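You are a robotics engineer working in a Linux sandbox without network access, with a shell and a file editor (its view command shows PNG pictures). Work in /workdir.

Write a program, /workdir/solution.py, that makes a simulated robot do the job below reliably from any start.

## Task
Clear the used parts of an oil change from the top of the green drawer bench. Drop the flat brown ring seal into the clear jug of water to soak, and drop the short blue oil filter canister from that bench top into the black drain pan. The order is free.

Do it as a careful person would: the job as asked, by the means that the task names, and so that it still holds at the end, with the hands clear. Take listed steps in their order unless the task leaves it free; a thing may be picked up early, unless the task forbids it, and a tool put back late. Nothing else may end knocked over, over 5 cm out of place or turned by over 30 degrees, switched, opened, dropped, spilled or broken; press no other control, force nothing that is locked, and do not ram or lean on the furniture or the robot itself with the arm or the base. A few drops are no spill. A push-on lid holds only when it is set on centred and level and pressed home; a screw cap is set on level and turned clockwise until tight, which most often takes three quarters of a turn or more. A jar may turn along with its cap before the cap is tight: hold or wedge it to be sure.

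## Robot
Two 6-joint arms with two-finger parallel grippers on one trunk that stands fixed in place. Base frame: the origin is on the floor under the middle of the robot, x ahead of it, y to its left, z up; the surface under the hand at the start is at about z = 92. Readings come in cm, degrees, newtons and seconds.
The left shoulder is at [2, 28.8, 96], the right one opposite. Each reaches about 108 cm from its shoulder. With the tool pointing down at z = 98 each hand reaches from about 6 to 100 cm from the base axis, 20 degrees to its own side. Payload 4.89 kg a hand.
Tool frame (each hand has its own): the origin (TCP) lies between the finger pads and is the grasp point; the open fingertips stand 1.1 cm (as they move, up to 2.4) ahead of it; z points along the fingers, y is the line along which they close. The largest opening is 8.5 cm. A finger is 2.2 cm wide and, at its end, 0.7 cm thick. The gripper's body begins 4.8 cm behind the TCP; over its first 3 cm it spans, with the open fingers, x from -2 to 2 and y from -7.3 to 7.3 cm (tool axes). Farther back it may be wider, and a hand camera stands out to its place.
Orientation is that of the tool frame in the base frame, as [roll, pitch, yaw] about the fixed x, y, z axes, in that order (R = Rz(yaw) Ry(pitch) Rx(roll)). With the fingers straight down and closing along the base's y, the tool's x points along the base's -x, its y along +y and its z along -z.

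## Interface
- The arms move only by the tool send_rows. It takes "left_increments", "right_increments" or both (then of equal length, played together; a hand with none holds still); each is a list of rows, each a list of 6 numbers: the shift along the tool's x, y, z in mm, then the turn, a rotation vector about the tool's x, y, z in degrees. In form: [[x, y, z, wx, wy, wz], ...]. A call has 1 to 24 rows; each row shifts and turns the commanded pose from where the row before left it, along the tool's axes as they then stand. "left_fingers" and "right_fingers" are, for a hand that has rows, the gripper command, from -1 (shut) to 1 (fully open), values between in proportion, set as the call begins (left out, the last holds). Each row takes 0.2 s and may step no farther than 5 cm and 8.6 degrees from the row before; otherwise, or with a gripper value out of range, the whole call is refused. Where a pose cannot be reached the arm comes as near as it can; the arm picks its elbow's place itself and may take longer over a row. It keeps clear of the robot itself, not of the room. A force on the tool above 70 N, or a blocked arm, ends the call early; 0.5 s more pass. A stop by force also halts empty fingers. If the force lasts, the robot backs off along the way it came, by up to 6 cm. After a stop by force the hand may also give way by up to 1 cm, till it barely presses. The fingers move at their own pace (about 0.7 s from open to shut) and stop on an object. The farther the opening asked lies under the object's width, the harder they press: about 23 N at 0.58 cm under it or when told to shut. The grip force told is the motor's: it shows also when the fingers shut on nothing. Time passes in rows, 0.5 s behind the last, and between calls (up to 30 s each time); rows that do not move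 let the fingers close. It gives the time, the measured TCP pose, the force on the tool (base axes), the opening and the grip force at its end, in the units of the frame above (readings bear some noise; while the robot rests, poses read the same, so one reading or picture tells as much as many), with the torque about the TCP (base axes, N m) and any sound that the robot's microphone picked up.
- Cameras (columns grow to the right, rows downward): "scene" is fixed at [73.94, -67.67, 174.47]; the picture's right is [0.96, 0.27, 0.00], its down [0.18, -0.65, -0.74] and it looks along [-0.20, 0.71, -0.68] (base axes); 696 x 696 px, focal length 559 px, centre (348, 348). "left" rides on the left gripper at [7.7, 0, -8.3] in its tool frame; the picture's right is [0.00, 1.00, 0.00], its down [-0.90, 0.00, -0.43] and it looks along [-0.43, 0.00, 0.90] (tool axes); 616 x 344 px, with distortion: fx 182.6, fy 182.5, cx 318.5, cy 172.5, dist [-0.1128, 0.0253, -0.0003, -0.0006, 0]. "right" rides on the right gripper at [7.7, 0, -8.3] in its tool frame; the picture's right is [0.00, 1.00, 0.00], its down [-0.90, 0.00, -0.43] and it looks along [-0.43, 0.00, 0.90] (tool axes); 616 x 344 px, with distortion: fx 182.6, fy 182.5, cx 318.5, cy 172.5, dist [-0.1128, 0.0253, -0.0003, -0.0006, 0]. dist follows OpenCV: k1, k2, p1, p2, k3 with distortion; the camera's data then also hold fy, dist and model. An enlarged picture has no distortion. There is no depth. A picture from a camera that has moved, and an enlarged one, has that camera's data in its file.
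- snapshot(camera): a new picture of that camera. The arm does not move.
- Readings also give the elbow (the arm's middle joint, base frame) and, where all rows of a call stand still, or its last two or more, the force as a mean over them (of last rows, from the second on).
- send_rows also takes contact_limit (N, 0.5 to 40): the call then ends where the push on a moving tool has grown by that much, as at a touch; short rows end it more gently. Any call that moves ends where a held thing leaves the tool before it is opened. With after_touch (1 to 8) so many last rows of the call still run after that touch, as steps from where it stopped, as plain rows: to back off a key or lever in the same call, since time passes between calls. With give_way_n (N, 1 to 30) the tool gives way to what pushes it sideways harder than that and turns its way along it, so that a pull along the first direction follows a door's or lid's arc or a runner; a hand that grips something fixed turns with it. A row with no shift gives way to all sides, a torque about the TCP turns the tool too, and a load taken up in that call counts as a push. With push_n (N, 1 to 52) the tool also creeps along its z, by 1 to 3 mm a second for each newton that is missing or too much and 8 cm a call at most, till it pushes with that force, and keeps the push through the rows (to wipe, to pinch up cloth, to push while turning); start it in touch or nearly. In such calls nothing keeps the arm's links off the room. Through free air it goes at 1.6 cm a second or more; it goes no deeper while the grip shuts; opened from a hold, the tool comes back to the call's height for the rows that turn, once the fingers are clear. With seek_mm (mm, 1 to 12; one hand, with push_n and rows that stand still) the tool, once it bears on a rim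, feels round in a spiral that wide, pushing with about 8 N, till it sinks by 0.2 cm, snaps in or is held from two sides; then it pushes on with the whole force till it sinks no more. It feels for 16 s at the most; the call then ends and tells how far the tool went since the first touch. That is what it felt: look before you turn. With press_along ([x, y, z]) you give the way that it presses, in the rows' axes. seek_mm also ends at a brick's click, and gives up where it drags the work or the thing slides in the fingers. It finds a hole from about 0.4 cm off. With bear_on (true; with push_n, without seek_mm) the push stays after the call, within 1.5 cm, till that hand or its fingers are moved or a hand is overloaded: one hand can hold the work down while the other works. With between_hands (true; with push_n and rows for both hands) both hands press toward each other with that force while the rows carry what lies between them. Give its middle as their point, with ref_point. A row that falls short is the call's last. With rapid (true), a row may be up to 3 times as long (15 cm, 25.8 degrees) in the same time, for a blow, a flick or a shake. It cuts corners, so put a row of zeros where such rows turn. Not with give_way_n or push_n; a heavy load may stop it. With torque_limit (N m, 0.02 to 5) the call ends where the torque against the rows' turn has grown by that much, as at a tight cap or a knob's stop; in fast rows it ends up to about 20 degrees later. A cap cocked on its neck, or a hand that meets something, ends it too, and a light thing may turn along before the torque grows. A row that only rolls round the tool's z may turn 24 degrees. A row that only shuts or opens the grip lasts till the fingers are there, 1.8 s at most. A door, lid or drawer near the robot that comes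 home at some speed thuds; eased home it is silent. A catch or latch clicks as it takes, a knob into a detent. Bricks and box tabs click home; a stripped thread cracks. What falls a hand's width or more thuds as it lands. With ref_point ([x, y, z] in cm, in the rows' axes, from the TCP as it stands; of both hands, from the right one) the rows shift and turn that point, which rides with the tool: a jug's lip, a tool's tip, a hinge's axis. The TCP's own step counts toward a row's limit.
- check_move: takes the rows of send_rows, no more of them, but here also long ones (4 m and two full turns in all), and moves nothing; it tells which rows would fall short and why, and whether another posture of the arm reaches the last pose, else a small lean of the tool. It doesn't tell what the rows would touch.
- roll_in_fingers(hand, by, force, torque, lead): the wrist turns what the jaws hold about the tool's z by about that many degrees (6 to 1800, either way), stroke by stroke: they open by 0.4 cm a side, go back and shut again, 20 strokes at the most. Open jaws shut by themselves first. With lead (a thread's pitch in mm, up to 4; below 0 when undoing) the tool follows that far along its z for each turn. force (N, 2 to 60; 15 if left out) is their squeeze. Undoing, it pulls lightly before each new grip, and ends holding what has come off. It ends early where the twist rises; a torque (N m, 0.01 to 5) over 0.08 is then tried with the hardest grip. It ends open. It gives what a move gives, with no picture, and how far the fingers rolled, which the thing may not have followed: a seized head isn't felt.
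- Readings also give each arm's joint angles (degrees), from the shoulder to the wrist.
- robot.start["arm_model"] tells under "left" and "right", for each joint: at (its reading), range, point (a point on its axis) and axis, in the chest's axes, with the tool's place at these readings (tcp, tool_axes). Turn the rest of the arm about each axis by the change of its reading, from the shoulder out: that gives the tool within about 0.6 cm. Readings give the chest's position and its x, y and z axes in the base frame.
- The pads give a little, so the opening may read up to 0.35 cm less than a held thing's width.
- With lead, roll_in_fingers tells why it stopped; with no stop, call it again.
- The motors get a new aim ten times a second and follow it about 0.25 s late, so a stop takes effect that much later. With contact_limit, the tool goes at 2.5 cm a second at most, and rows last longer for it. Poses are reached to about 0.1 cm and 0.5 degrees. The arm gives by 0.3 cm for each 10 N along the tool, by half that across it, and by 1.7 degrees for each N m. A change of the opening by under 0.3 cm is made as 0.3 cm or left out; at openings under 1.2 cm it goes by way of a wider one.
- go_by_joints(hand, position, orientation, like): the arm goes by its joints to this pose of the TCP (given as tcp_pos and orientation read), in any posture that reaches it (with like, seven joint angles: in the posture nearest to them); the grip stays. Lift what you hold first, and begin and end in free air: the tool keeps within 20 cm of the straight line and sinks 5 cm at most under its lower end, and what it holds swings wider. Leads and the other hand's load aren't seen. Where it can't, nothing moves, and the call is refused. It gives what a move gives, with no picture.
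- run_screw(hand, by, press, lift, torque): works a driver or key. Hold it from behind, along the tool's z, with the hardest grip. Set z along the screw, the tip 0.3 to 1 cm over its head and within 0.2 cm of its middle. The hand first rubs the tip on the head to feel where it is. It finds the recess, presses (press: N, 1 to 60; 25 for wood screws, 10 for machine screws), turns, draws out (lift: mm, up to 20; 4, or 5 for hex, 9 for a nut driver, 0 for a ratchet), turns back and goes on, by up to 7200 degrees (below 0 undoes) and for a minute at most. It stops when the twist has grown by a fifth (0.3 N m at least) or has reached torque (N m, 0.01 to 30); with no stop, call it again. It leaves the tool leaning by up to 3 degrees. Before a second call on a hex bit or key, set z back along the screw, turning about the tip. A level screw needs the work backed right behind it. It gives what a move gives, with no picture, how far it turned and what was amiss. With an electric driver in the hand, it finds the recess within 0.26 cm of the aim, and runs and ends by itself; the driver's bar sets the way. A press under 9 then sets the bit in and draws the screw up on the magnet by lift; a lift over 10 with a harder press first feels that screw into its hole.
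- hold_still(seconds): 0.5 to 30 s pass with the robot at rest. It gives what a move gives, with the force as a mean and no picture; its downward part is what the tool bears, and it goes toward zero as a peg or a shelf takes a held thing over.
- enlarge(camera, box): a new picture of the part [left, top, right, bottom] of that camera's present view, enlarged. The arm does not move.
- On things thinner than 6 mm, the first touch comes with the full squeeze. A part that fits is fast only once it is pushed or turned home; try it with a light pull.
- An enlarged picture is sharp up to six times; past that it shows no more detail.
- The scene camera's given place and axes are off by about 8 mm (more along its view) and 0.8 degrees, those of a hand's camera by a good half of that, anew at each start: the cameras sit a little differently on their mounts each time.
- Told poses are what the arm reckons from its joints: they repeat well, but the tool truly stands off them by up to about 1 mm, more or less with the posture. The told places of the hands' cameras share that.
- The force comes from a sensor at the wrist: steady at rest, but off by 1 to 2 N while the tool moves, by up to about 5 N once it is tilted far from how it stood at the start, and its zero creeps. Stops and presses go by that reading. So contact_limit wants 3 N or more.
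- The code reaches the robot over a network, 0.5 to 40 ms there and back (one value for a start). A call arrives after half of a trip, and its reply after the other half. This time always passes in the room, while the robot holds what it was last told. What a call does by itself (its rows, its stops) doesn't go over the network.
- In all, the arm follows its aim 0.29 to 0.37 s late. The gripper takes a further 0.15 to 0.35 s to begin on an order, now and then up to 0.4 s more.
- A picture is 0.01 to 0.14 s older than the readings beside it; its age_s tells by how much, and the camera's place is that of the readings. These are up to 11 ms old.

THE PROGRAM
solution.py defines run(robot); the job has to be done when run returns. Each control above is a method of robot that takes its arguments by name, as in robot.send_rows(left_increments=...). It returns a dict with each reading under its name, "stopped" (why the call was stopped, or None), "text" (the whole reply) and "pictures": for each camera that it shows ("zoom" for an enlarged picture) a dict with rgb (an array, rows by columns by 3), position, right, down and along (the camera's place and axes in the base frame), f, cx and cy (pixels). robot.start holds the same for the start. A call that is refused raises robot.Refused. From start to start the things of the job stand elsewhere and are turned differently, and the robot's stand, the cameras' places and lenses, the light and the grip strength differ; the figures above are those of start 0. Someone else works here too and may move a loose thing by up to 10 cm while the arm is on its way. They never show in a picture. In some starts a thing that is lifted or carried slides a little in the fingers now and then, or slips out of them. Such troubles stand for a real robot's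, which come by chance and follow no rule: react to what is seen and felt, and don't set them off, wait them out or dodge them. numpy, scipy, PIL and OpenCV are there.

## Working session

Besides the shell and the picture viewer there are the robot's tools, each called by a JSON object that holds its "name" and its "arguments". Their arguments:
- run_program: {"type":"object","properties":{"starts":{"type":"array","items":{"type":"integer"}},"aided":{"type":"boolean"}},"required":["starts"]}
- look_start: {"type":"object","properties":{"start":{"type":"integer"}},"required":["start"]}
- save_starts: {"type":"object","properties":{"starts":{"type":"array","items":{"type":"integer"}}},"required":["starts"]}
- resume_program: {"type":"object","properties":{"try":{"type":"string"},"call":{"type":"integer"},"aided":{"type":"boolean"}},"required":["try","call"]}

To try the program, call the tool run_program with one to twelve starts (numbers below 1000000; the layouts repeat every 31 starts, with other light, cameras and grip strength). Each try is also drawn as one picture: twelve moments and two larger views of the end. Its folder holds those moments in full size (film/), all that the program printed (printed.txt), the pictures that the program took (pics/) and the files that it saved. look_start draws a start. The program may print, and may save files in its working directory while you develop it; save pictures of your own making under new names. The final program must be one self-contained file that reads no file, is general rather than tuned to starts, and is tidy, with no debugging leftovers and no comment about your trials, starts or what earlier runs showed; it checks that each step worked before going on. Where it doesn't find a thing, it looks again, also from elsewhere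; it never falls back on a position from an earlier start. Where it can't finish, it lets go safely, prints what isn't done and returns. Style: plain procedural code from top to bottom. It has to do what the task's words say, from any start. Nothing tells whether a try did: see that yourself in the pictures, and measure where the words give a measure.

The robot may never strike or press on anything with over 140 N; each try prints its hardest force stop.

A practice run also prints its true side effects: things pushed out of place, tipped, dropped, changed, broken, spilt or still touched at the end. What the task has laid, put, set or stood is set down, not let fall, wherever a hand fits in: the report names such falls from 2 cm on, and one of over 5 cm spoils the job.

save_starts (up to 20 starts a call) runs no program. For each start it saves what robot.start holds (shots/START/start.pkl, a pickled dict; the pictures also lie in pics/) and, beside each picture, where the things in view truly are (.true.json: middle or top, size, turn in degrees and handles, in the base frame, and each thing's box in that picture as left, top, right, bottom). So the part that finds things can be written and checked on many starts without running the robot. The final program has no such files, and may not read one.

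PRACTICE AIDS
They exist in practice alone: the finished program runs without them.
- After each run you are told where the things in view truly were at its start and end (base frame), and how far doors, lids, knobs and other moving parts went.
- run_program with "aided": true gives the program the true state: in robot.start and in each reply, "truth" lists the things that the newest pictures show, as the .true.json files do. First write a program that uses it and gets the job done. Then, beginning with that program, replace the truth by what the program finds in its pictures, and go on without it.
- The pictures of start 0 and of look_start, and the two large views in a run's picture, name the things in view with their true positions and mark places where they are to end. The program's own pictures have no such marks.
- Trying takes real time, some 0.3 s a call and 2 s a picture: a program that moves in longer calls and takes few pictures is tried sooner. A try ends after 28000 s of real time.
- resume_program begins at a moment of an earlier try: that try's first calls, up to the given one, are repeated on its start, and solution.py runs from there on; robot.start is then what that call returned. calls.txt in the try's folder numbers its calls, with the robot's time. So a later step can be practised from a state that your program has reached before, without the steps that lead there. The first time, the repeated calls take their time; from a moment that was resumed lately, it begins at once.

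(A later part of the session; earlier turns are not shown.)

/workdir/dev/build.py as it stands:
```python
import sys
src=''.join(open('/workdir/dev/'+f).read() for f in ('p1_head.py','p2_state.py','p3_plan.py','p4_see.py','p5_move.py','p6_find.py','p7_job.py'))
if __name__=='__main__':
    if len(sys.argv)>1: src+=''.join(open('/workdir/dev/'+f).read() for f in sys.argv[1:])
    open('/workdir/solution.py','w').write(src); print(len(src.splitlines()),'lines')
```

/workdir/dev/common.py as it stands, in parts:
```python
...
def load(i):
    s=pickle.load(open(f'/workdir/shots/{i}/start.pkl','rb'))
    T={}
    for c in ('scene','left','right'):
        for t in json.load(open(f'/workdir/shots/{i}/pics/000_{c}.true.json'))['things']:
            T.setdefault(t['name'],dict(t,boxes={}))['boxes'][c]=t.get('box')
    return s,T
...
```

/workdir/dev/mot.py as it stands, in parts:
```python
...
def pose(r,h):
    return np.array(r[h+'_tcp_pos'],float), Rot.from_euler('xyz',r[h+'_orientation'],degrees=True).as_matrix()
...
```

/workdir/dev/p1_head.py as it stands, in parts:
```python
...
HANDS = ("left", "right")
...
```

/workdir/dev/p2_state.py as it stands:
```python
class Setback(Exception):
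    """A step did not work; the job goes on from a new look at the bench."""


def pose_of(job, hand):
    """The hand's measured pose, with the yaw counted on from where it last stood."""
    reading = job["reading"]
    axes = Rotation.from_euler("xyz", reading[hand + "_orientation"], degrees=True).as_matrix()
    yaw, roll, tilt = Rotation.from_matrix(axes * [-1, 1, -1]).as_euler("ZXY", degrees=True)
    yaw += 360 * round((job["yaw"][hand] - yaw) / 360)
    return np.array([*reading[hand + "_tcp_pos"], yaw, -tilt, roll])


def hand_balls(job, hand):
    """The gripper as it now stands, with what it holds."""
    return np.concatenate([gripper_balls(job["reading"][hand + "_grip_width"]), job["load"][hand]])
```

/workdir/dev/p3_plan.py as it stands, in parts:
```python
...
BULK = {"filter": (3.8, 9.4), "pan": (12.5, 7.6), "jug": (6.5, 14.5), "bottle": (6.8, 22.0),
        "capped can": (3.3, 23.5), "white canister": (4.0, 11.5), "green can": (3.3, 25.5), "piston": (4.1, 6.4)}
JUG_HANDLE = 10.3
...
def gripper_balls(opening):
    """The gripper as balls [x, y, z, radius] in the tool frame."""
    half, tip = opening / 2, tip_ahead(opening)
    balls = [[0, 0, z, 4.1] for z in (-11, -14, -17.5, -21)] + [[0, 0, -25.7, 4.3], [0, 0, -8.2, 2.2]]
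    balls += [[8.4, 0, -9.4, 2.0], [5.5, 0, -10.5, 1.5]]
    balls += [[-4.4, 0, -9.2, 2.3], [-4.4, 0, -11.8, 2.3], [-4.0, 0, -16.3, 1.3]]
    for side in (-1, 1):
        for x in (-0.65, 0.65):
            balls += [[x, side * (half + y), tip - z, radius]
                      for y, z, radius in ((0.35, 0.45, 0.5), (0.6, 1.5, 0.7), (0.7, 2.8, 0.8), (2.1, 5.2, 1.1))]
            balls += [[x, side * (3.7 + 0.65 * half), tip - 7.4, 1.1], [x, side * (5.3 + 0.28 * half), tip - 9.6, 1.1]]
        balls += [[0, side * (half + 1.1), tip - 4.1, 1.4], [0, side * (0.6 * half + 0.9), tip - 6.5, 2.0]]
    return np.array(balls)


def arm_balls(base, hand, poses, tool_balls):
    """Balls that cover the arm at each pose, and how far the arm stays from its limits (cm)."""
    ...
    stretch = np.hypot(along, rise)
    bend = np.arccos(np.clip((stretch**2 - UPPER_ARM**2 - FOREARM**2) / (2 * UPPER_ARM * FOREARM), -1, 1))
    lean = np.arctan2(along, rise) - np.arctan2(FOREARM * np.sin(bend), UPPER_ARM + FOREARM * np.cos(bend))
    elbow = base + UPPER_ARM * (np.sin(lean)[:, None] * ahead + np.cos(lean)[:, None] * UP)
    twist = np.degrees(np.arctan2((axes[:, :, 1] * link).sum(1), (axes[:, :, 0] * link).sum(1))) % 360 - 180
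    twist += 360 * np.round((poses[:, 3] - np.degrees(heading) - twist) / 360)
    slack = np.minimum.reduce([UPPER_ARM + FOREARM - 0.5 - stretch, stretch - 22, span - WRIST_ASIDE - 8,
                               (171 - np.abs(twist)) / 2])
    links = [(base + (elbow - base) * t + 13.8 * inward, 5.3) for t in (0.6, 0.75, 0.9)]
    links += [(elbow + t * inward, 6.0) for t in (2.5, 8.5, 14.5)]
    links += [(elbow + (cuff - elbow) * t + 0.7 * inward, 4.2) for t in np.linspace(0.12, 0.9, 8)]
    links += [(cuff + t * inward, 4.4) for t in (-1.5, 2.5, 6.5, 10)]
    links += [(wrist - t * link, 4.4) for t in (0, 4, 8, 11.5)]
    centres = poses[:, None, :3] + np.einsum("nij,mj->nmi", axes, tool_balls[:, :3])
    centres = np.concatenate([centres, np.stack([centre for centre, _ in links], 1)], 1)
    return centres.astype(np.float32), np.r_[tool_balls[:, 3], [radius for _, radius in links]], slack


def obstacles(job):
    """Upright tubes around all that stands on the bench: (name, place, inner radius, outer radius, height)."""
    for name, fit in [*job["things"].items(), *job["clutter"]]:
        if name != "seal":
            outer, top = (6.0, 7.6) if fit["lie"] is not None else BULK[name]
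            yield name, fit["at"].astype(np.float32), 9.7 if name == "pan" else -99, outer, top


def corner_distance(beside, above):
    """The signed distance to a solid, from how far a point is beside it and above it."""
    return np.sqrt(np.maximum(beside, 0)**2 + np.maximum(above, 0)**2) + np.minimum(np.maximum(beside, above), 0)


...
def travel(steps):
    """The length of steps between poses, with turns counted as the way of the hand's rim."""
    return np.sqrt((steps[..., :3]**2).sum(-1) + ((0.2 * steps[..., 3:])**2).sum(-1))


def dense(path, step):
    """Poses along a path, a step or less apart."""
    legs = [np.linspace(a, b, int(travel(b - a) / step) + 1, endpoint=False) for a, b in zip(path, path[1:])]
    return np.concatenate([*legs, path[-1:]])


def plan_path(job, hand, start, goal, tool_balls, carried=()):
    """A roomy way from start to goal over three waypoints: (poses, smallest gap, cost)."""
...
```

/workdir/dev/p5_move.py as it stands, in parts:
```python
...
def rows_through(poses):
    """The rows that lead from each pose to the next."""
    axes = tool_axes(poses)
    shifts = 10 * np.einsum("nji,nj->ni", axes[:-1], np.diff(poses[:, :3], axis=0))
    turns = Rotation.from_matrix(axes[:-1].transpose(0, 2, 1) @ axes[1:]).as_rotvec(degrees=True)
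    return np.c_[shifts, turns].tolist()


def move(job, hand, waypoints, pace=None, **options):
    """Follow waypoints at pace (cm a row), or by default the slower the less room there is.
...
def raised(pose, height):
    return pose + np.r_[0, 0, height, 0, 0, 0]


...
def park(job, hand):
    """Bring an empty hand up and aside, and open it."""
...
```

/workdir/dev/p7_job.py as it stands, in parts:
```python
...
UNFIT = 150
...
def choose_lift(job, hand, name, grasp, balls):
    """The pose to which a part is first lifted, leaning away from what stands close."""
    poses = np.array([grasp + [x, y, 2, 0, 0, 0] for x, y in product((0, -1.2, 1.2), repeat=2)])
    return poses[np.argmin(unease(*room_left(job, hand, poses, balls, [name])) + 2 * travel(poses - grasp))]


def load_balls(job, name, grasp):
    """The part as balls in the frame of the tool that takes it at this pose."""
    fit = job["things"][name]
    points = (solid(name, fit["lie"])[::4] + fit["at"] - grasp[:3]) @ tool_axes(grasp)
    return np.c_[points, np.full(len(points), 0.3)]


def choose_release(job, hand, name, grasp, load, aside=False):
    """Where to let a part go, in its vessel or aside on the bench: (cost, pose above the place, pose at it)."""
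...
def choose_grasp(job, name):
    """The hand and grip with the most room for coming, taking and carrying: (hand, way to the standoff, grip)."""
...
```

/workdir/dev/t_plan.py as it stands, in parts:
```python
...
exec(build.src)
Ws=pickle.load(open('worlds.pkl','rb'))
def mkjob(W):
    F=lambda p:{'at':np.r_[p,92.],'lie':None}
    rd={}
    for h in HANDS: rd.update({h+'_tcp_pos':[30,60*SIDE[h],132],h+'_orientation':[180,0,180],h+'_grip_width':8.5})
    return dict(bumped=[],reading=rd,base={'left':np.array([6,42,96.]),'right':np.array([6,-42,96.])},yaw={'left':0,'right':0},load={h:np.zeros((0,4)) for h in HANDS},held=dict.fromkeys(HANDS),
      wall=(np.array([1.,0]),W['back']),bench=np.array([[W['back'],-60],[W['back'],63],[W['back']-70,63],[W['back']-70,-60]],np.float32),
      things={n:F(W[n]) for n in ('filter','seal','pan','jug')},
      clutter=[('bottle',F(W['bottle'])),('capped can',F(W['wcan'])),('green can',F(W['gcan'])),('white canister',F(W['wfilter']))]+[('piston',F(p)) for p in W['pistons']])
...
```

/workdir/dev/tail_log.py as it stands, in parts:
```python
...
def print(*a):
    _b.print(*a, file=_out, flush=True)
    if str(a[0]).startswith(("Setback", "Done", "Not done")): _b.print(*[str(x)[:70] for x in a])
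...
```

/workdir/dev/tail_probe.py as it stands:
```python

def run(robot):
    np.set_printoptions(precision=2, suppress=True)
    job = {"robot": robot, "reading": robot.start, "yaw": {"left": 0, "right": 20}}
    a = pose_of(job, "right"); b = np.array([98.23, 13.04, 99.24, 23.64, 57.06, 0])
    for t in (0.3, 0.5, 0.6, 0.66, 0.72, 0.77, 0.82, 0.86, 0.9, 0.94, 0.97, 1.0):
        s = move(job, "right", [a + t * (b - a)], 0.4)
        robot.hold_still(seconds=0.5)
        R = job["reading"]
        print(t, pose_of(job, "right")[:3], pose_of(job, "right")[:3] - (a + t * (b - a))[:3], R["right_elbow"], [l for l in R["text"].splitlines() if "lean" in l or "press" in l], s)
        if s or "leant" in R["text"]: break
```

View /workdir/dev/a.png

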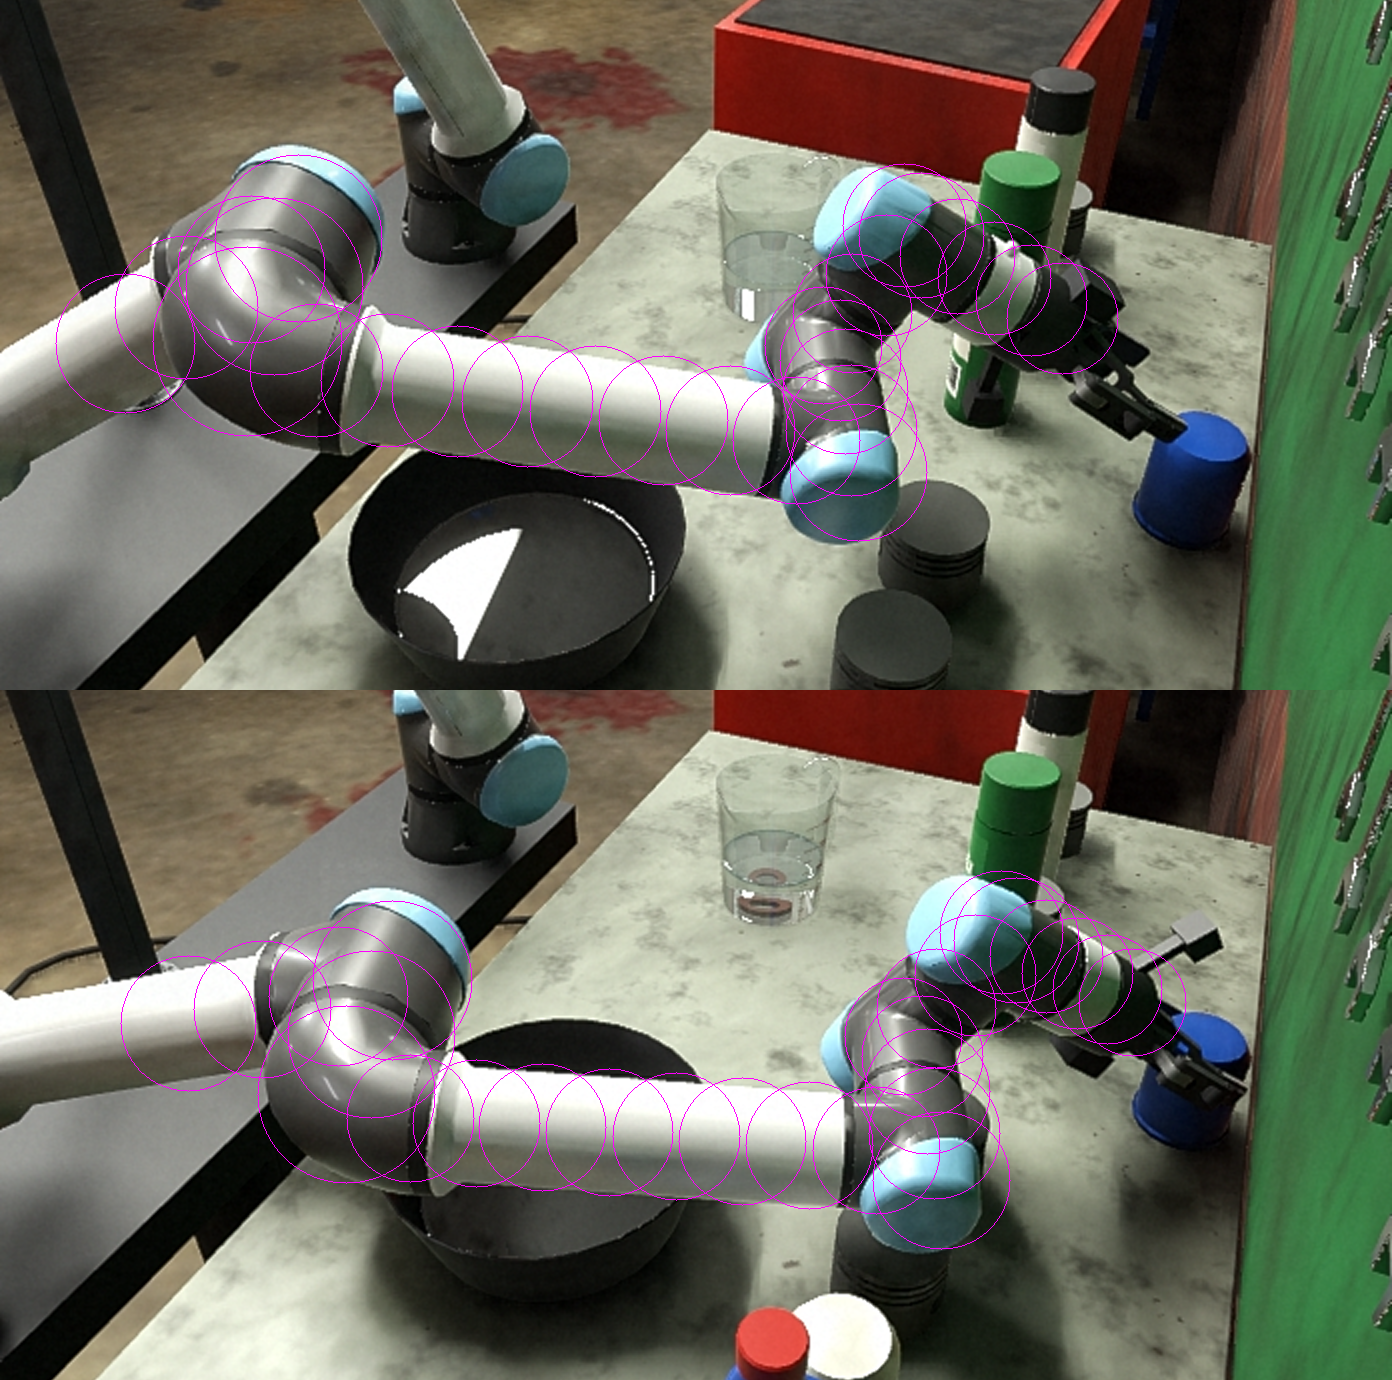

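```bash
cd /workdir/dev; cat > t_probe.py <<'E'
from t_plan import *
np.set_printoptions(precision=1,suppress=True,linewidth=200)
W=Ws[12]; job=mkjob(W); B=gripper_balls(8.5); nb=len(B)
names=['body']*4+['w2cap','palm','cam','cam','box','box','box']+['finger']*(nb-11)+['upper']*3+['elbow']*3+['fore_a']*3+['fore_b']*3+['fore_c']*2+['cuff']*4+['link']*4
names=np.array(names)
def per_ball(hand,poses):
    c,r,sl=arm_balls(job['base'][hand],hand,poses,B); x,y,h=c[...,0],c[...,1],c[...,2]-92
    g={'bench':h-r,'other':W['back']-4-x-r}
    for n,pl,i,o,t in obstacles(job):
        if n=='pan': i,o=11.9,12.2
        d=np.hypot(x-pl[0],y-pl[1]); v=corner_distance(np.maximum(d-o,i-d),h-t)-r
        if n=='pan': g['pan']=v
        else: g['other']=np.minimum(g['other'],v-(4 if n=='jug' else 0))
    return g,sl
if __name__=='__main__':
    rng=np.random.default_rng(0); out=[]
    N=150000
    for hand in ('right',):
        P=np.c_[rng.uniform(40,97,N),rng.uniform(-40,20,N),rng.uniform(97,122,N),rng.uniform(-180,200,N),rng.uniform(-88,88,N),np.zeros(N)]
        g,sl=per_ball(hand,P)
        for grp in ('upper','fore_a','fore_b','fore_c','cuff','link','w2cap','body','cam','box'):
            for tgt in ('pan','bench'):
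                m=names==grp; near=g[tgt][:,m].min(1)
                rest=np.minimum.reduce([g[tgt][:,~m].min(1),g['other'].min(1)-1,g['pan' if tgt=='bench' else 'bench'].min(1)])
                rest=np.minimum(rest,np.minimum(g['pan'],g['bench'])[:,names=='elbow'].min(1)-2.3)
                ok=(np.abs(near)<0.3)&(sl>2)
                if not ok.any(): continue
                k=np.where(ok,rest,-9).argmax()
                up=P[k]+np.arange(0,7)[:,None]*np.r_[0,0,1,0,0,0]; gu,su=per_ball(hand,up)
                print(grp,tgt,P[k],'rest %.1f'%rest[k],gu[tgt][:,m].min(1),su.min())
                if rest[k]>0.8: out.append((grp,tgt,hand,P[k].round(1).tolist()))
    pickle.dump(out,open('probes.pkl','wb'))
E
OMP_NUM_THREADS=1 python3 t_probe.py
```

```text
upper pan [94.4 14.3 98.3 34.4 85.8  0. ] rest -8.4 [0.  0.4 0.9 1.3 1.8 2.2 2.7] 2.1958985294384235
fore_a pan [ 80.    2.4  98.4 -40.3  84.4   0. ] rest -6.0 [-0.3  0.3  0.9  1.5  2.1  2.8  3.4] 4.674253569548071
fore_b pan [ 86.7   6.2 104.4 158.6 -79.5   0. ] rest -0.3 [-0.   0.6  1.3  2.1  2.8  3.6  4.3] 3.1091491406039324
fore_b bench [ 83.4   8.9  97.3 158.8 -81.6   0. ] rest -6.6 [-0.   0.9  1.7  2.6  3.5  4.3  5.1] 2.2869778557530083
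fore_c pan [ 82.8 -22.6 106.6 118.7 -85.    0. ] rest 0.5 [-0.   0.7  1.4  2.2  3.1  3.9  4.8] 10.68894728162627
fore_c bench [ 69.6  11.4  99.6 -86.6 -84.    0. ] rest -4.1 [-0.   0.9  1.9  2.8  3.8  4.7  5.7] 10.773870995026172
cuff pan [ 58.3 -17.2 104.7 -17.4  72.7   0. ] rest 3.8 [-0.3  0.5  1.4  2.3  3.2  4.2  5.1] 16.254798630259167
cuff bench [ 42.9  11.  101.6 175.8 -80.    0. ] rest -1.1 [0.3 1.3 2.3 3.3 4.3 5.3 6.3] 6.6054125128642625
link pan [ 50.2  -7.  110.5  75.3  87.8   0. ] rest 3.1 [0.1 0.3 0.7 1.3 1.9 2.7 3.5] 14.099673489976091
link bench [ 60.1 -35.2 105.9  20.9  85.    0. ] rest 1.7 [0.2 1.2 2.2 3.2 4.2 5.2 6.2] 5.407029278102499
w2cap pan [ 40.4 -24.9 100.6  18.9 -82.    0. ] rest -0.2 [0.3 1.3 2.3 3.3 4.3 5.3 6.3] 17.18667542665301
body pan [ 46.2 -10.9 102.8  83.9  88.    0. ] rest 0.7 [-0.2  0.7  1.7  2.7  3.7  4.7  5.7] 9.546619885848656
cam pan [ 42.3 -19.  107.4 120.9  74.    0. ] rest 6.7 [0.3 1.3 2.3 3.3 4.3 5.3 6.3] 3.6232679026405776
cam bench [ 44.  -38.3 100.6  46.3  80.4   0. ] rest 6.3 [-0.1  0.9  1.9  2.9  3.9  4.9  5.9] 2.657046508453753
box pan [ 58.1 -17.6 106.  -85.3 -86.1   0. ] rest 3.1 [0.3 1.3 2.3 3.3 4.3 5.3 6.3] 23.964215948819685
box bench [ 56.6 -32.4  98.2 -74.3 -85.5   0. ] rest 3.0 [0.3 1.3 2.3 3.3 4.3 5.3 6.3] 21.720224486600692
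```

```bash
cd /workdir/dev; python3 - <<'E'
import pickle
def rep(f,a,b):
    s=open(f).read(); assert s.count(a)==1,(f,a,s.count(a)); open(f,'w').write(s.replace(a,b))
rep('p3_plan.py','(elbow + t * inward, 6.0)','(elbow + t * inward, 8.2)')
W=pickle.load(open('worlds.pkl','rb'))[12]
L=lambda p:[float(p[0]),float(p[1]),92.]
things={n:L(W[n]) for n in ('filter','seal','pan','jug')}
cl=[('bottle',L(W['bottle'])),('capped can',L(W['wcan'])),('green can',L(W['gcan'])),('white canister',L(W['wfilter']))]+[('piston',L(p)) for p in W['pistons']]
open('tail_probe.py','w').write('''

def run(robot):
    np.set_printoptions(precision=2, suppress=True, linewidth=200)
    start = robot.start; F = lambda p: {"at": np.array(p), "lie": None}
    job = {"robot": robot, "reading": start, "things": {k: F(v) for k, v in %r.items()}, "clutter": [(k, F(v)) for k, v in %r],
           "wall": (np.array([1.0, 0.0]), 102.9), "yaw": dict.fromkeys(HANDS, 0.0), "held": dict.fromkeys(HANDS),
           "load": dict.fromkeys(HANDS, np.zeros((0, 4))),
           "base": {hand: np.add(start["chest position"], start["arm_model"][hand]["point"][0]) for hand in HANDS}}
    B = gripper_balls(8.5); nb = len(B); hand = "right"
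    names = np.array(['body']*4+['w2cap','palm','cam','cam','box','box','box']+['finger']*(nb-11)+['upper']*3+['elbow']*3+['fore_a']*3+['fore_b']*3+['fore_c']*2+['cuff']*4+['link']*4)
    def gaps(pose):
        c, r, sl = arm_balls(job["base"][hand], hand, pose[None], B); c = c[0]
        d = np.hypot(*(c[:, :2] - job["things"]["pan"]["at"][:2]).T)
        g = np.minimum(corner_distance(np.maximum(d - 12.2, 11.9 - d), c[:, 2] - 99.6), c[:, 2] - 92) - r
        return sorted((round(float(g[names == n].min()), 1), str(n)) for n in set(names))[:3]
    park(job, "left"); park(job, "right")
    for label, p in [("cuff pan", [58.3,-17.2,104.7,-17.4,72.7,0]), ("link bench", [60.1,-35.2,105.9,20.9,85,0]), ("cam bench", [44,-38.3,100.6,46.3,80.4,0]),
                     ("link pan", [50.2,-7,110.5,75.3,87.8,0]), ("body pan", [46.2,-10.9,102.8,83.9,88,0]), ("fore_c pan", [82.8,-22.6,106.6,118.7,-85,0]), ("fore_b pan", [86.7,6.2,104.4,158.6,-79.5,0]),
                     ("w2cap pan", [40.4,-24.9,100.6,18.9,-82,0]), ("box bench", [56.6,-32.4,98.2,-74.3,-85.5,0])]:
        p = np.array(p, float); top = raised(p, 7)
        path, gap, _ = plan_path(job, hand, pose_of(job, hand), top, B)
        if gap < 0.5:
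            print(label, "no path", gap); continue
        s = move(job, hand, path[1:])
        if s or travel(pose_of(job, hand) - top) > 1:
            print(label, "not reached", s, pose_of(job, hand)); park(job, hand); continue
        for dz in np.arange(4, -2.5, -0.35):
            s = move(job, hand, [raised(p, dz)], 0.3, contact_limit=6)
            R = job["reading"]; lean = [l for l in R["text"].splitlines() if "leant" in l]
            if s or lean or np.abs(pose_of(job, hand) - raised(p, dz))[:3].max() > 0.3: break
        print(label, "dz %%.1f" %% dz, (pose_of(job, hand) - raised(p, dz))[:3], gaps(pose_of(job, hand)), lean, (s or "")[:90])
        move(job, hand, [top], 0.8); park(job, hand)
''' % (things,cl))
E
python3 build.py tail_probe.py
```

```text
936 lines
```

{"name": "run_program", "arguments": {"starts": [12], "aided": true}}

```text
start 12: the program ran to its end; ended at 347 s after 140 calls; force stops 0; side effects: none; picture: runs/016_start12/film.png
truly, at the start (base frame, cm): shaft seal middle [55.8, 10.9, 92.3], turned -52.0 degrees; top-up jug middle [55.6, 29.6, 99.2], turned 73.0 degrees; spin-on oil filter middle [94.7, 5.2, 96.7], turned 131.0 degrees; drain pan middle [52.1, -17.0, 95.8], turned 141.0 degrees
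truly, at the end (base frame, cm): shaft seal middle [55.8, 10.9, 92.3], turned -52.0 degrees; top-up jug middle [55.6, 29.6, 99.2], turned 73.0 degrees; spin-on oil filter middle [94.7, 5.2, 96.7], turned 131.0 degrees; drain pan middle [52.1, -17.0, 95.8], turned 141.0 degrees
truly, parts that move: green bench upper right drawer slides from 0 (shut) to 400 (open) mm: 0 at the start, 0 to 0 on the way, 0 at the end; green bench lower right drawer slides from 0 (shut) to 400 (open) mm: 0 at the start, 0 to 0 on the way, 0 at the end
cuff pan dz 2.9 [-0.03 -0.06 -0.01] [(2.4, 'cuff'), (4.8, 'cam'), (5.2, 'link')] ['the right forearm leant on something, up to 7 N'] 
link bench dz -0.2 [0.01 0.01 0.1 ] [(0.2, 'link'), (1.7, 'cuff'), (4.3, 'cam')] ['the right forearm leant on something, up to 24 N'] 
cam bench dz -1.3 [0.01 0.04 0.28] [(-1.0, 'cam'), (5.5, 'body'), (6.4, 'finger')] [] stopped in row 4 (right hand): the force on the tool changed by as much as was asked; the 
link pan dz -2.3 [ 0.01  0.02 -0.04] [(-0.0, 'link'), (2.8, 'cuff'), (5.2, 'body')] [] 
body pan dz -0.2 [-0.07 -0.09  0.19] [(-0.2, 'body'), (0.8, 'cam'), (1.7, 'finger')] [] stopped in row 5 (right hand): the force on the tool changed by as much as was asked; the 
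fore_c pan not reached None [ 73.65 -26.7  117.81 105.6  -79.4    0.  ]
fore_b pan not reached refused: row 1 steps farther than a row can; nothing moved [ 75.17 -22.01 115.93 115.46 -59.6   -0.15]
w2cap pan dz -0.2 [0.   0.02 0.2 ] [(-0.2, 'finger'), (0.2, 'link'), (0.4, 'w2cap')] [] stopped in row 5 (right hand): the force on the tool changed by as much as was asked; the 
box bench dz -2.0 [-0.02  0.05  0.3 ] [(-1.3, 'box'), (1.4, 'body'), (2.3, 'link')] [] stopped in row 4 (right hand): the force on the tool changed by as much as was asked; the
```

```bash
cd /workdir/dev; cat > t_grp.py <<'E'
from t_plan import *
B=gripper_balls(8.5); nb=len(B)
def groups(job,hand,poses):
    c,r,sl=arm_balls(job['base'][hand],hand,poses,B); x,y,h=c[...,0],c[...,1],c[...,2]-92
    names=np.array(['body']*4+['w2cap','palm','cam','cam','box','box','box']+['finger']*(nb-11)+['upper']*3+['elbow']*3+['fore']*8+['cuff']*4+['link']*4)
    res={}
    for n,pl,i,o,t in obstacles(job):
        if n=='filter': continue
        d=np.hypot(x-pl[0],y-pl[1]); v=(corner_distance(np.maximum(d-o,i-d),h-t)-r).min(0)
        for g in set(names):
            m=v[names==g].min()
            if m<res.get(g,(3.5,))[0]: res[g]=(m,n)
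    return ' '.join('%s-%s %.1f'%(g,n[:5],m) for g,(m,n) in sorted(res.items(),key=lambda a:a[1][0]))
for i in range(int(sys.argv[1]),31,2):
    job=mkjob(Ws[i]); name='filter'
    try: hand,path,g=choose_grasp(job,name)
    except Setback as e: print(i,e); continue
    load=load_balls(job,name,g); c,ab,pl=choose_release(job,hand,name,g,load)
    p2,g3,_=plan_path(job,hand,choose_lift(job,hand,name,g,np.r_[B,load]),ab,np.r_[B,load],[name])
    print('%2d %s %4d %3d'%(i,hand[0],g[3],g[4]),'relay' if c>UNFIT else '',groups(job,hand,dense(np.r_[path,[g],p2,[pl]],1)),flush=True)
E
python3 - <<'E'
def rep(f,a,b):
    s=open(f).read(); assert s.count(a)==1,(f,a,s.count(a)); open(f,'w').write(s.replace(a,b))
rep('p3_plan.py','13.8 * inward, 5.3)','13.8 * inward, 7.5)')
rep('p3_plan.py','0.7 * inward, 4.2)','0.7 * inward, 6.2)')
rep('p3_plan.py','(cuff + t * inward, 4.4) for t in (-1.5, 2.5, 6.5, 10)]','(cuff + t * inward, radius) for t, radius in ((-1.5, 6.8), (2.5, 6.8), (6.5, 5.0), (10, 4.6))]')
rep('p3_plan.py','(wrist - t * link, 4.4) for t in (0, 4, 8, 11.5)]','(wrist - t * link, 4.6) for t in (0, 4, 8, 12)]')
rep('p3_plan.py','[0, 0, -25.7, 4.3]','[0, 0, -26.6, 4.7]')
E
export OMP_NUM_THREADS=1; (python3 t_grp.py 0 > o0 2>&1 &  python3 t_grp.py 1 > o1 2>&1; wait); sort -n o0 o1
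```

```text
 0 l  107  -7  link-green 1.0 cuff-cappe 1.1 fore-cappe 1.3 finger-green 1.4 box-green 1.6 elbow-jug 2.6
 1 r   28   6  cam-jug 1.1 box-green 2.2 finger-green 2.8
 2 r -150 -42  finger-pisto 1.4 box-pan 2.5
 3 r    0   0  finger-pan 3.4
 4 r  -36  22  cam-pan 3.3 finger-pan 3.4
 5 r    0  20  finger-pan 3.0 cam-pan 3.1
 6 l    0   0  finger-pan 3.4
 7 r  173 -34  box-pan 3.1 finger-pan 3.2
 8 r    0   0  finger-pan 3.4
 9 r  188 -33  finger-pan 3.1 box-pan 3.1
10 r   21  25  cam-pan 2.3 finger-pan 2.9
11 r    0   0  finger-pan 3.4
12 r -144 -32  box-pan 2.5 finger-pan 2.6 cuff-white 3.5
13 l    0   0  finger-pan 3.4
14 r    0   0  finger-pan 3.4
15 r   64  20  finger-pan 3.2 cam-pan 3.3
16 r   18   6  finger-pan 3.4
17 r   20  10  finger-pan 3.3
18 l    0   0  finger-pan 3.4
19 l -140 -47  box-pan 1.8 finger-pan 2.3 cuff-green 2.7
20 r    1  28  cam-pan 2.6 finger-pan 3.5
21 r  177 -33  box-pan 2.8 finger-pan 2.9
22 r -115 -27  finger-pan 2.7 cam-green 3.0 box-pan 3.2
23 r   36   7  finger-pan 3.4
24 r -115 -53  finger-green 1.2 cuff-white 1.5 fore-pan 1.7 box-pan 2.7 elbow-pan 3.1 link-pisto 3.1
25 r    0   0  finger-pan 3.4
26 r    0  20  finger-pan 3.0 cam-pan 3.1
27 l   -7   7  finger-pan 3.4
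28 r   55  18  finger-pan 3.0 cam-pan 3.3
29 l   -4  24  cam-pan 2.2 finger-pan 2.8
30 r   22   9  finger-pan 3.3
```

```bash
cd /workdir/dev; cat > tail_probe.py <<'E'

def run(robot):
    import pickle
    start = robot.start
    job = {"robot": robot, "reading": start, "things": {}, "clutter": [],
           "wall": (np.array([1.0, 0.0]), 202.9), "yaw": dict.fromkeys(HANDS, 0.0), "held": dict.fromkeys(HANDS),
           "load": dict.fromkeys(HANDS, np.zeros((0, 4))),
           "base": {hand: np.add(start["chest position"], start["arm_model"][hand]["point"][0]) for hand in HANDS}}
    park(job, "left"); park(job, "right")
    rng = np.random.default_rng(int(abs(start["left_tcp_pos"][0]) * 100)); out = []; B = gripper_balls(8.5)
    while len(out) < 260:
        hand = HANDS[len(out) % 2]
        p = np.array([rng.uniform(30, 102), rng.uniform(-55, 60), rng.uniform(95, 114), rng.uniform(-230, 230), rng.choice([-1, 1]) * rng.uniform(15, 72), 0])
        a = pose_of(job, hand)
        mid = np.r_[(a[:3] + p[:3]) / 2, p[3], 0, 0]
        poses = np.r_[np.linspace(a, mid, 8, endpoint=False), np.linspace(mid, p, 14)]
        c, r, sl = arm_balls(job["base"][hand], hand, poses, B)
        if sl.min() < 0 or (c[-1, :, 2] - r).min() < 90: continue
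        rep = robot.check_move(**{hand + "_increments": rows_through(poses)})
        out.append((hand, poses, sl, rep["text"]))
    pickle.dump(out, open("checks.pkl", "wb")); print(out[0][3][:300], list(rep))
E
python3 build.py tail_probe.py
```

```text
924 lines
```

{"name": "run_program", "arguments": {"starts": [12,13,14], "aided": true}}

```text
start 12: the program ran to its end; ended at 10 s after 262 calls; force stops 0; side effects: none; picture: runs/017_start12/film.png
truly, at the start (base frame, cm): shaft seal middle [55.8, 10.9, 92.3], turned -52.0 degrees; top-up jug middle [55.6, 29.6, 99.2], turned 73.0 degrees; spin-on oil filter middle [94.7, 5.2, 96.7], turned 131.0 degrees; drain pan middle [52.1, -17.0, 95.8], turned 141.0 degrees
truly, at the end (base frame, cm): shaft seal middle [55.8, 10.9, 92.3], turned -52.0 degrees; top-up jug middle [55.6, 29.6, 99.2], turned 73.0 degrees; spin-on oil filter middle [94.7, 5.2, 96.7], turned 131.0 degrees; drain pan middle [52.1, -17.0, 95.8], turned 141.0 degrees
every row is in reach ['stopped', 'text', 'every row is in reach', 'truth', 'pictures']

start 13: the program ran to its end; ended at 18 s after 262 calls; force stops 0; side effects: none; picture: runs/017_start13/film.png
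truly, at the start (base frame, cm): shaft seal middle [40.4, 6.6, 92.3], turned -19.0 degrees; top-up jug middle [51.2, 36.9, 99.2], turned -123.0 degrees; spin-on oil filter middle [60.0, 7.9, 96.7], turned -160.0 degrees; drain pan middle [53.2, -15.0, 95.8], turned 75.0 degrees; white grease can middle [73.9, 33.8, 103.7], turned -83.0 degrees; contact spray can middle [74.2, 10.7, 104.7], turned -104.0 degrees; engine piston middle [74.5, 43.0, 95.2], turned -90.0 degrees
truly, at the end (base frame, cm): shaft seal middle [40.4, 6.6, 92.3], turned -19.0 degrees; top-up jug middle [51.2, 36.9, 99.2], turned -123.0 degrees; spin-on oil filter middle [60.0, 7.9, 96.7], turned -160.0 degrees; drain pan middle [53.2, -15.0, 95.8], turned 75.0 degrees
every row is in reach ['stopped', 'text', 'every row is in reach', 'truth', 'pictures']

start 14: the program ran to its end; ended at 9 s after 262 calls; force stops 0; side effects: none; picture: runs/017_start14/film.png
truly, at the start (base frame, cm): shaft seal middle [42.1, -6.9, 92.3], turned -18.0 degrees; top-up jug middle [64.1, 47.8, 99.2], turned 12.0 degrees; spin-on oil filter middle [75.2, 0.6, 96.7], turned 61.0 degrees; drain pan middle [60.0, -37.9, 95.8], turned 57.0 degrees
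truly, at the end (base frame, cm): shaft seal middle [42.1, -6.9, 92.3], turned -18.0 degrees; top-up jug middle [64.1, 47.8, 99.2], turned 12.0 degrees; spin-on oil filter middle [75.2, 0.6, 96.7], turned 61.0 degrees; drain pan middle [60.0, -37.9, 95.8], turned 57.0 degrees
every row is in reach ['stopped', 'text', 'every row is in reach', 'truth', 'pictures']
```

```bash
cd /workdir/dev; cat > t_chk.py <<'E'
from t_plan import *
import glob
np.set_printoptions(precision=0,suppress=True,linewidth=200)
C=[c for f in glob.glob('../runs/017*/checks.pkl') for c in pickle.load(open(f,'rb'))]
base={'left':np.array([6,42,96.]),'right':np.array([6,-42,96.])}
bad=[c for c in C if 'every row' not in c[3]]; print(len(C),len(bad))
B=gripper_balls(8.5); nb=len(B)
def selfgap(hand,poses):
    c,r,sl=arm_balls(base[hand],hand,poses,B)
    T=c[:,:11]; A=c[:,nb+6:nb+16]
    return (np.linalg.norm(T[:,:,None]-A[:,None],axis=3)-r[:11,None]-r[nb+6:nb+16]).min((1,2))
for hand,poses,sl,t in bad[:45]:
    m=re.search(r'rows? (\d+)',t); k=int(m[1])
    print(hand[0],poses[k],'sl %.1f self %.1f'%(sl[k],selfgap(hand,poses)[k]),t[:150].replace('\n',' / '))
g=np.array([selfgap(c[0],c[1]).min() for c in C if 'every row' in c[3]]); print(np.sort(g)[:20].round(1).tolist())
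E
OMP_NUM_THREADS=1 python3 t_chk.py
```

```text
780 34
l [  55.  -24.  111. -167.  -62.    0.] sl 11.2 self 0.8 left hand would fall short: row 20, 21 (row 20: the arm would meet the robot's body; short by 0.5 cm and 1.0 degrees; no clear posture reaches the las
r [ 35.  28. 109.  48.  41.   0.] sl 23.9 self 3.7 right hand would fall short: row 16, 17, 18, 19, 20, 21 (row 16: the arm would meet the other arm; short by 2.0 cm and 2.0 degrees; no clear posture r
r [ 31.  12. 113. -16.  20.   0.] sl 20.4 self 3.5 right hand would fall short: row 17, 18, 19, 20, 21 (row 17: the arm would meet the other arm; short by 1.1 cm and 1.0 degrees; no clear posture reach
l [  45.  -21.  104. -166.  -62.    0.] sl 19.0 self 0.5 left hand would fall short: row 21 (row 21: the arm would meet the robot's body; short by 2.9 cm and 4.0 degrees; no clear posture reaches the last po
r [ 43.  15. 110. 145. -50.   0.] sl 13.9 self 0.6 right hand would fall short: row 20, 21 (row 20: the arm would meet the other arm; short by 2.5 cm and 3.0 degrees; no clear posture reaches the last 
l [ 37. -28. 107.  44.  16.   0.] sl 5.1 self 3.6 left hand would fall short: row 20, 21 (row 20: the arm would meet the other arm; short by 3.0 cm and 1.0 degrees; another posture of the arm reaches 
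l [  36.  -21.  117. -191.  -31.    0.] sl 16.3 self 3.3 left hand would fall short: row 16, 17, 18, 19, 20, 21 (row 16: the arm would meet the other arm; short by 2.6 cm and 3.0 degrees; no clear posture re
l [ 34. -19. 110. -17.  32.   0.] sl 23.9 self 3.3 left hand would fall short: row 15, 16, 17, 18, 19, 20, 21 (row 15: the arm would meet the other arm; short by 3.6 cm and 4.0 degrees; no clear postur
r [ 33.  10. 106. 171. -49.   0.] sl 28.0 self 1.6 right hand would fall short: row 20, 21 (row 20: the arm would meet the other arm; short by 3.3 cm and 4.0 degrees; another posture of the arm reaches
l [  34.  -14.  113. -154.  -28.    0.] sl 16.5 self 3.1 left hand would fall short: row 17, 18, 19, 20, 21 (row 17: the arm would meet the other arm; short by 3.4 cm and 3.0 degrees; no clear posture reache
r [ 40.  16. 113.  13.  52.   0.] sl 28.0 self 2.5 right hand would fall short: row 20, 21 (row 20: the arm would meet the other arm; short by 1.2 cm and 2.0 degrees; no clear posture reaches the last 
l [  35.   -9.  109. -155.  -32.    0.] sl 23.6 self 2.8 left hand would fall short: row 21 (row 21: the arm would meet the other arm; short by 2.8 cm and 2.0 degrees; no clear posture reaches the last pose 
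r [ 89. -46. 108. -76.  63.   0.] sl 9.8 self 0.5 right hand would fall short: row 21 (row 21: the arm would meet the robot's body; short by 2.6 cm and 5.0 degrees; no clear posture reaches the last p
l [  41.   -6.  110. -141.  -62.    0.] sl 20.7 self -1.6 left hand would fall short: row 20, 21 (row 20: the arm would meet the other arm; short by 2.6 cm and 5.0 degrees; no clear posture reaches the last p
r [ 35. -11. 114. 146. -67.   0.] sl 21.8 self -0.0 right hand would fall short: row 21 (row 21: the arm would meet the robot's body; short by 0.5 cm and 1.0 degrees; no clear posture reaches the last p
l [ 35. -22. 114. -23.  35.   0.] sl 20.7 self 3.4 left hand would fall short: row 15, 16, 17, 18, 19, 20, 21 (row 15: the arm would meet the other arm; short by 3.1 cm and 4.0 degrees; no clear postur
r [ 31.   6.  98. -61.  50.   0.] sl 16.3 self 1.1 right hand would fall short: row 20, 21 (row 20: the arm would meet the other arm; short by 1.3 cm and 2.0 degrees; no clear posture reaches the last 
r [ 94. -30. 108. 114. -61.   0.] sl 3.2 self 0.6 right hand would fall short: row 20, 21 (row 20: the arm would meet the robot's body; short by 1.8 cm and 3.0 degrees; no clear posture reaches the la
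r [ 59. -53.  98.  85. -65.   0.] sl 24.7 self 0.1 right hand would fall short: row 20, 21 (row 20: the arm would meet the robot's body; short by 1.1 cm and 3.0 degrees; no clear posture reaches the la
r [ 37. -23. 105. -44.  63.   0.] sl 9.5 self 0.3 right hand would fall short: row 21 (row 21: the arm would meet the robot's body; short by 1.8 cm and 5.0 degrees; no clear posture reaches the last p
l [ 43. -10. 117.  17.  47.   0.] sl 21.1 self 1.8 left hand would fall short: row 17, 18, 19, 20, 21 (row 17: the arm would meet the other arm; short by 0.5 cm and 1.0 degrees; no clear posture reache
r [ 48.  -8. 102. 135. -65.   0.] sl 25.1 self 0.1 right hand would fall short: row 21 (row 21: the arm would meet the robot's body; short by 1.8 cm and 4.0 degrees; no clear posture reaches the last p
l [ 32.  51.  98. 147. -43.   0.] sl 0.2 self 2.5 left hand would fall short: row 21 (row 21: the arm would meet the robot's body; short by 0.9 cm and 2.0 degrees; no clear posture reaches the last po
l [  70.   20.  104. -120.  -63.    0.] sl 22.1 self 0.3 left hand would fall short: row 20, 21 (row 20: the arm would meet the robot's body; short by 2.4 cm and 5.0 degrees; no clear posture reaches the las
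r [ 93. -53.  99.  88. -66.   0.] sl 2.8 self 0.0 right hand would fall short: row 20, 21 (row 20: the arm would meet the robot's body; short by 2.3 cm and 4.0 degrees; no clear posture reaches the la
r [ 78. -35. 112. 103. -63.   0.] sl 14.2 self 0.3 right hand would fall short: row 21 (row 21: the arm would meet the robot's body; short by 1.0 cm and 2.0 degrees; no clear posture reaches the last p
l [  30.   -2.  104. -122.  -36.    0.] sl 24.0 self 1.7 left hand would fall short: row 15, 16, 17, 18, 19, 20, 21 (row 15: the arm would meet the other arm; short by 2.1 cm and 3.0 degrees; no clear postur
r [ 85. -35.  99. 111. -62.   0.] sl 14.6 self 0.5 right hand would fall short: row 20, 21 (row 20: the arm would meet the robot's body; short by 2.6 cm and 5.0 degrees; no clear posture reaches the la
l [  50.    5.   97. -137.  -66.    0.] sl 26.8 self 0.1 left hand would fall short: row 21 (row 21: the arm would meet the robot's body; short by 2.3 cm and 4.0 degrees; no clear posture reaches the last po
l [ 43.  12. 101.  33.  61.   0.] sl 14.9 self 0.5 left hand would fall short: row 20, 21 (row 20: the arm would meet the robot's body; short by 1.9 cm and 4.0 degrees; no clear posture reaches the las
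l [ 31. -14. 107.  55.  18.   0.] sl 16.5 self 3.6 left hand would fall short: row 16, 17, 18, 19, 20, 21 (row 16: the arm would meet the other arm; short by 1.1 cm and 1.0 degrees; no clear posture re
l [ 45. -28. 103.   7.  58.   0.] sl 14.7 self 1.1 left hand would fall short: row 19, 20, 21 (row 19: the arm would meet the other arm; short by 3.4 cm and 5.0 degrees; no clear posture reaches the la
l [  91.    1.  112. -143.  -70.    0.] sl 1.4 self 0.5 left hand would fall short: row 21 (row 21: the arm would meet the robot's body; short by 3.5 cm and 6.0 degrees; no clear posture reaches the last po
l [ 33. -26. 101. -34.  24.   0.] sl 21.5 self 3.8 left hand would fall short: row 18, 19, 20, 21 (row 18: the arm would meet the other arm; short by 2.7 cm and 2.0 degrees; no clear posture reaches th
[-4.0, -3.6, -3.4, -2.7, -2.6, -2.5, -2.3, -2.0, -1.8, -1.7, -1.6, -1.4, -1.1, -0.9, -0.8, -0.7, -0.7, -0.6, -0.4, -0.3]
```

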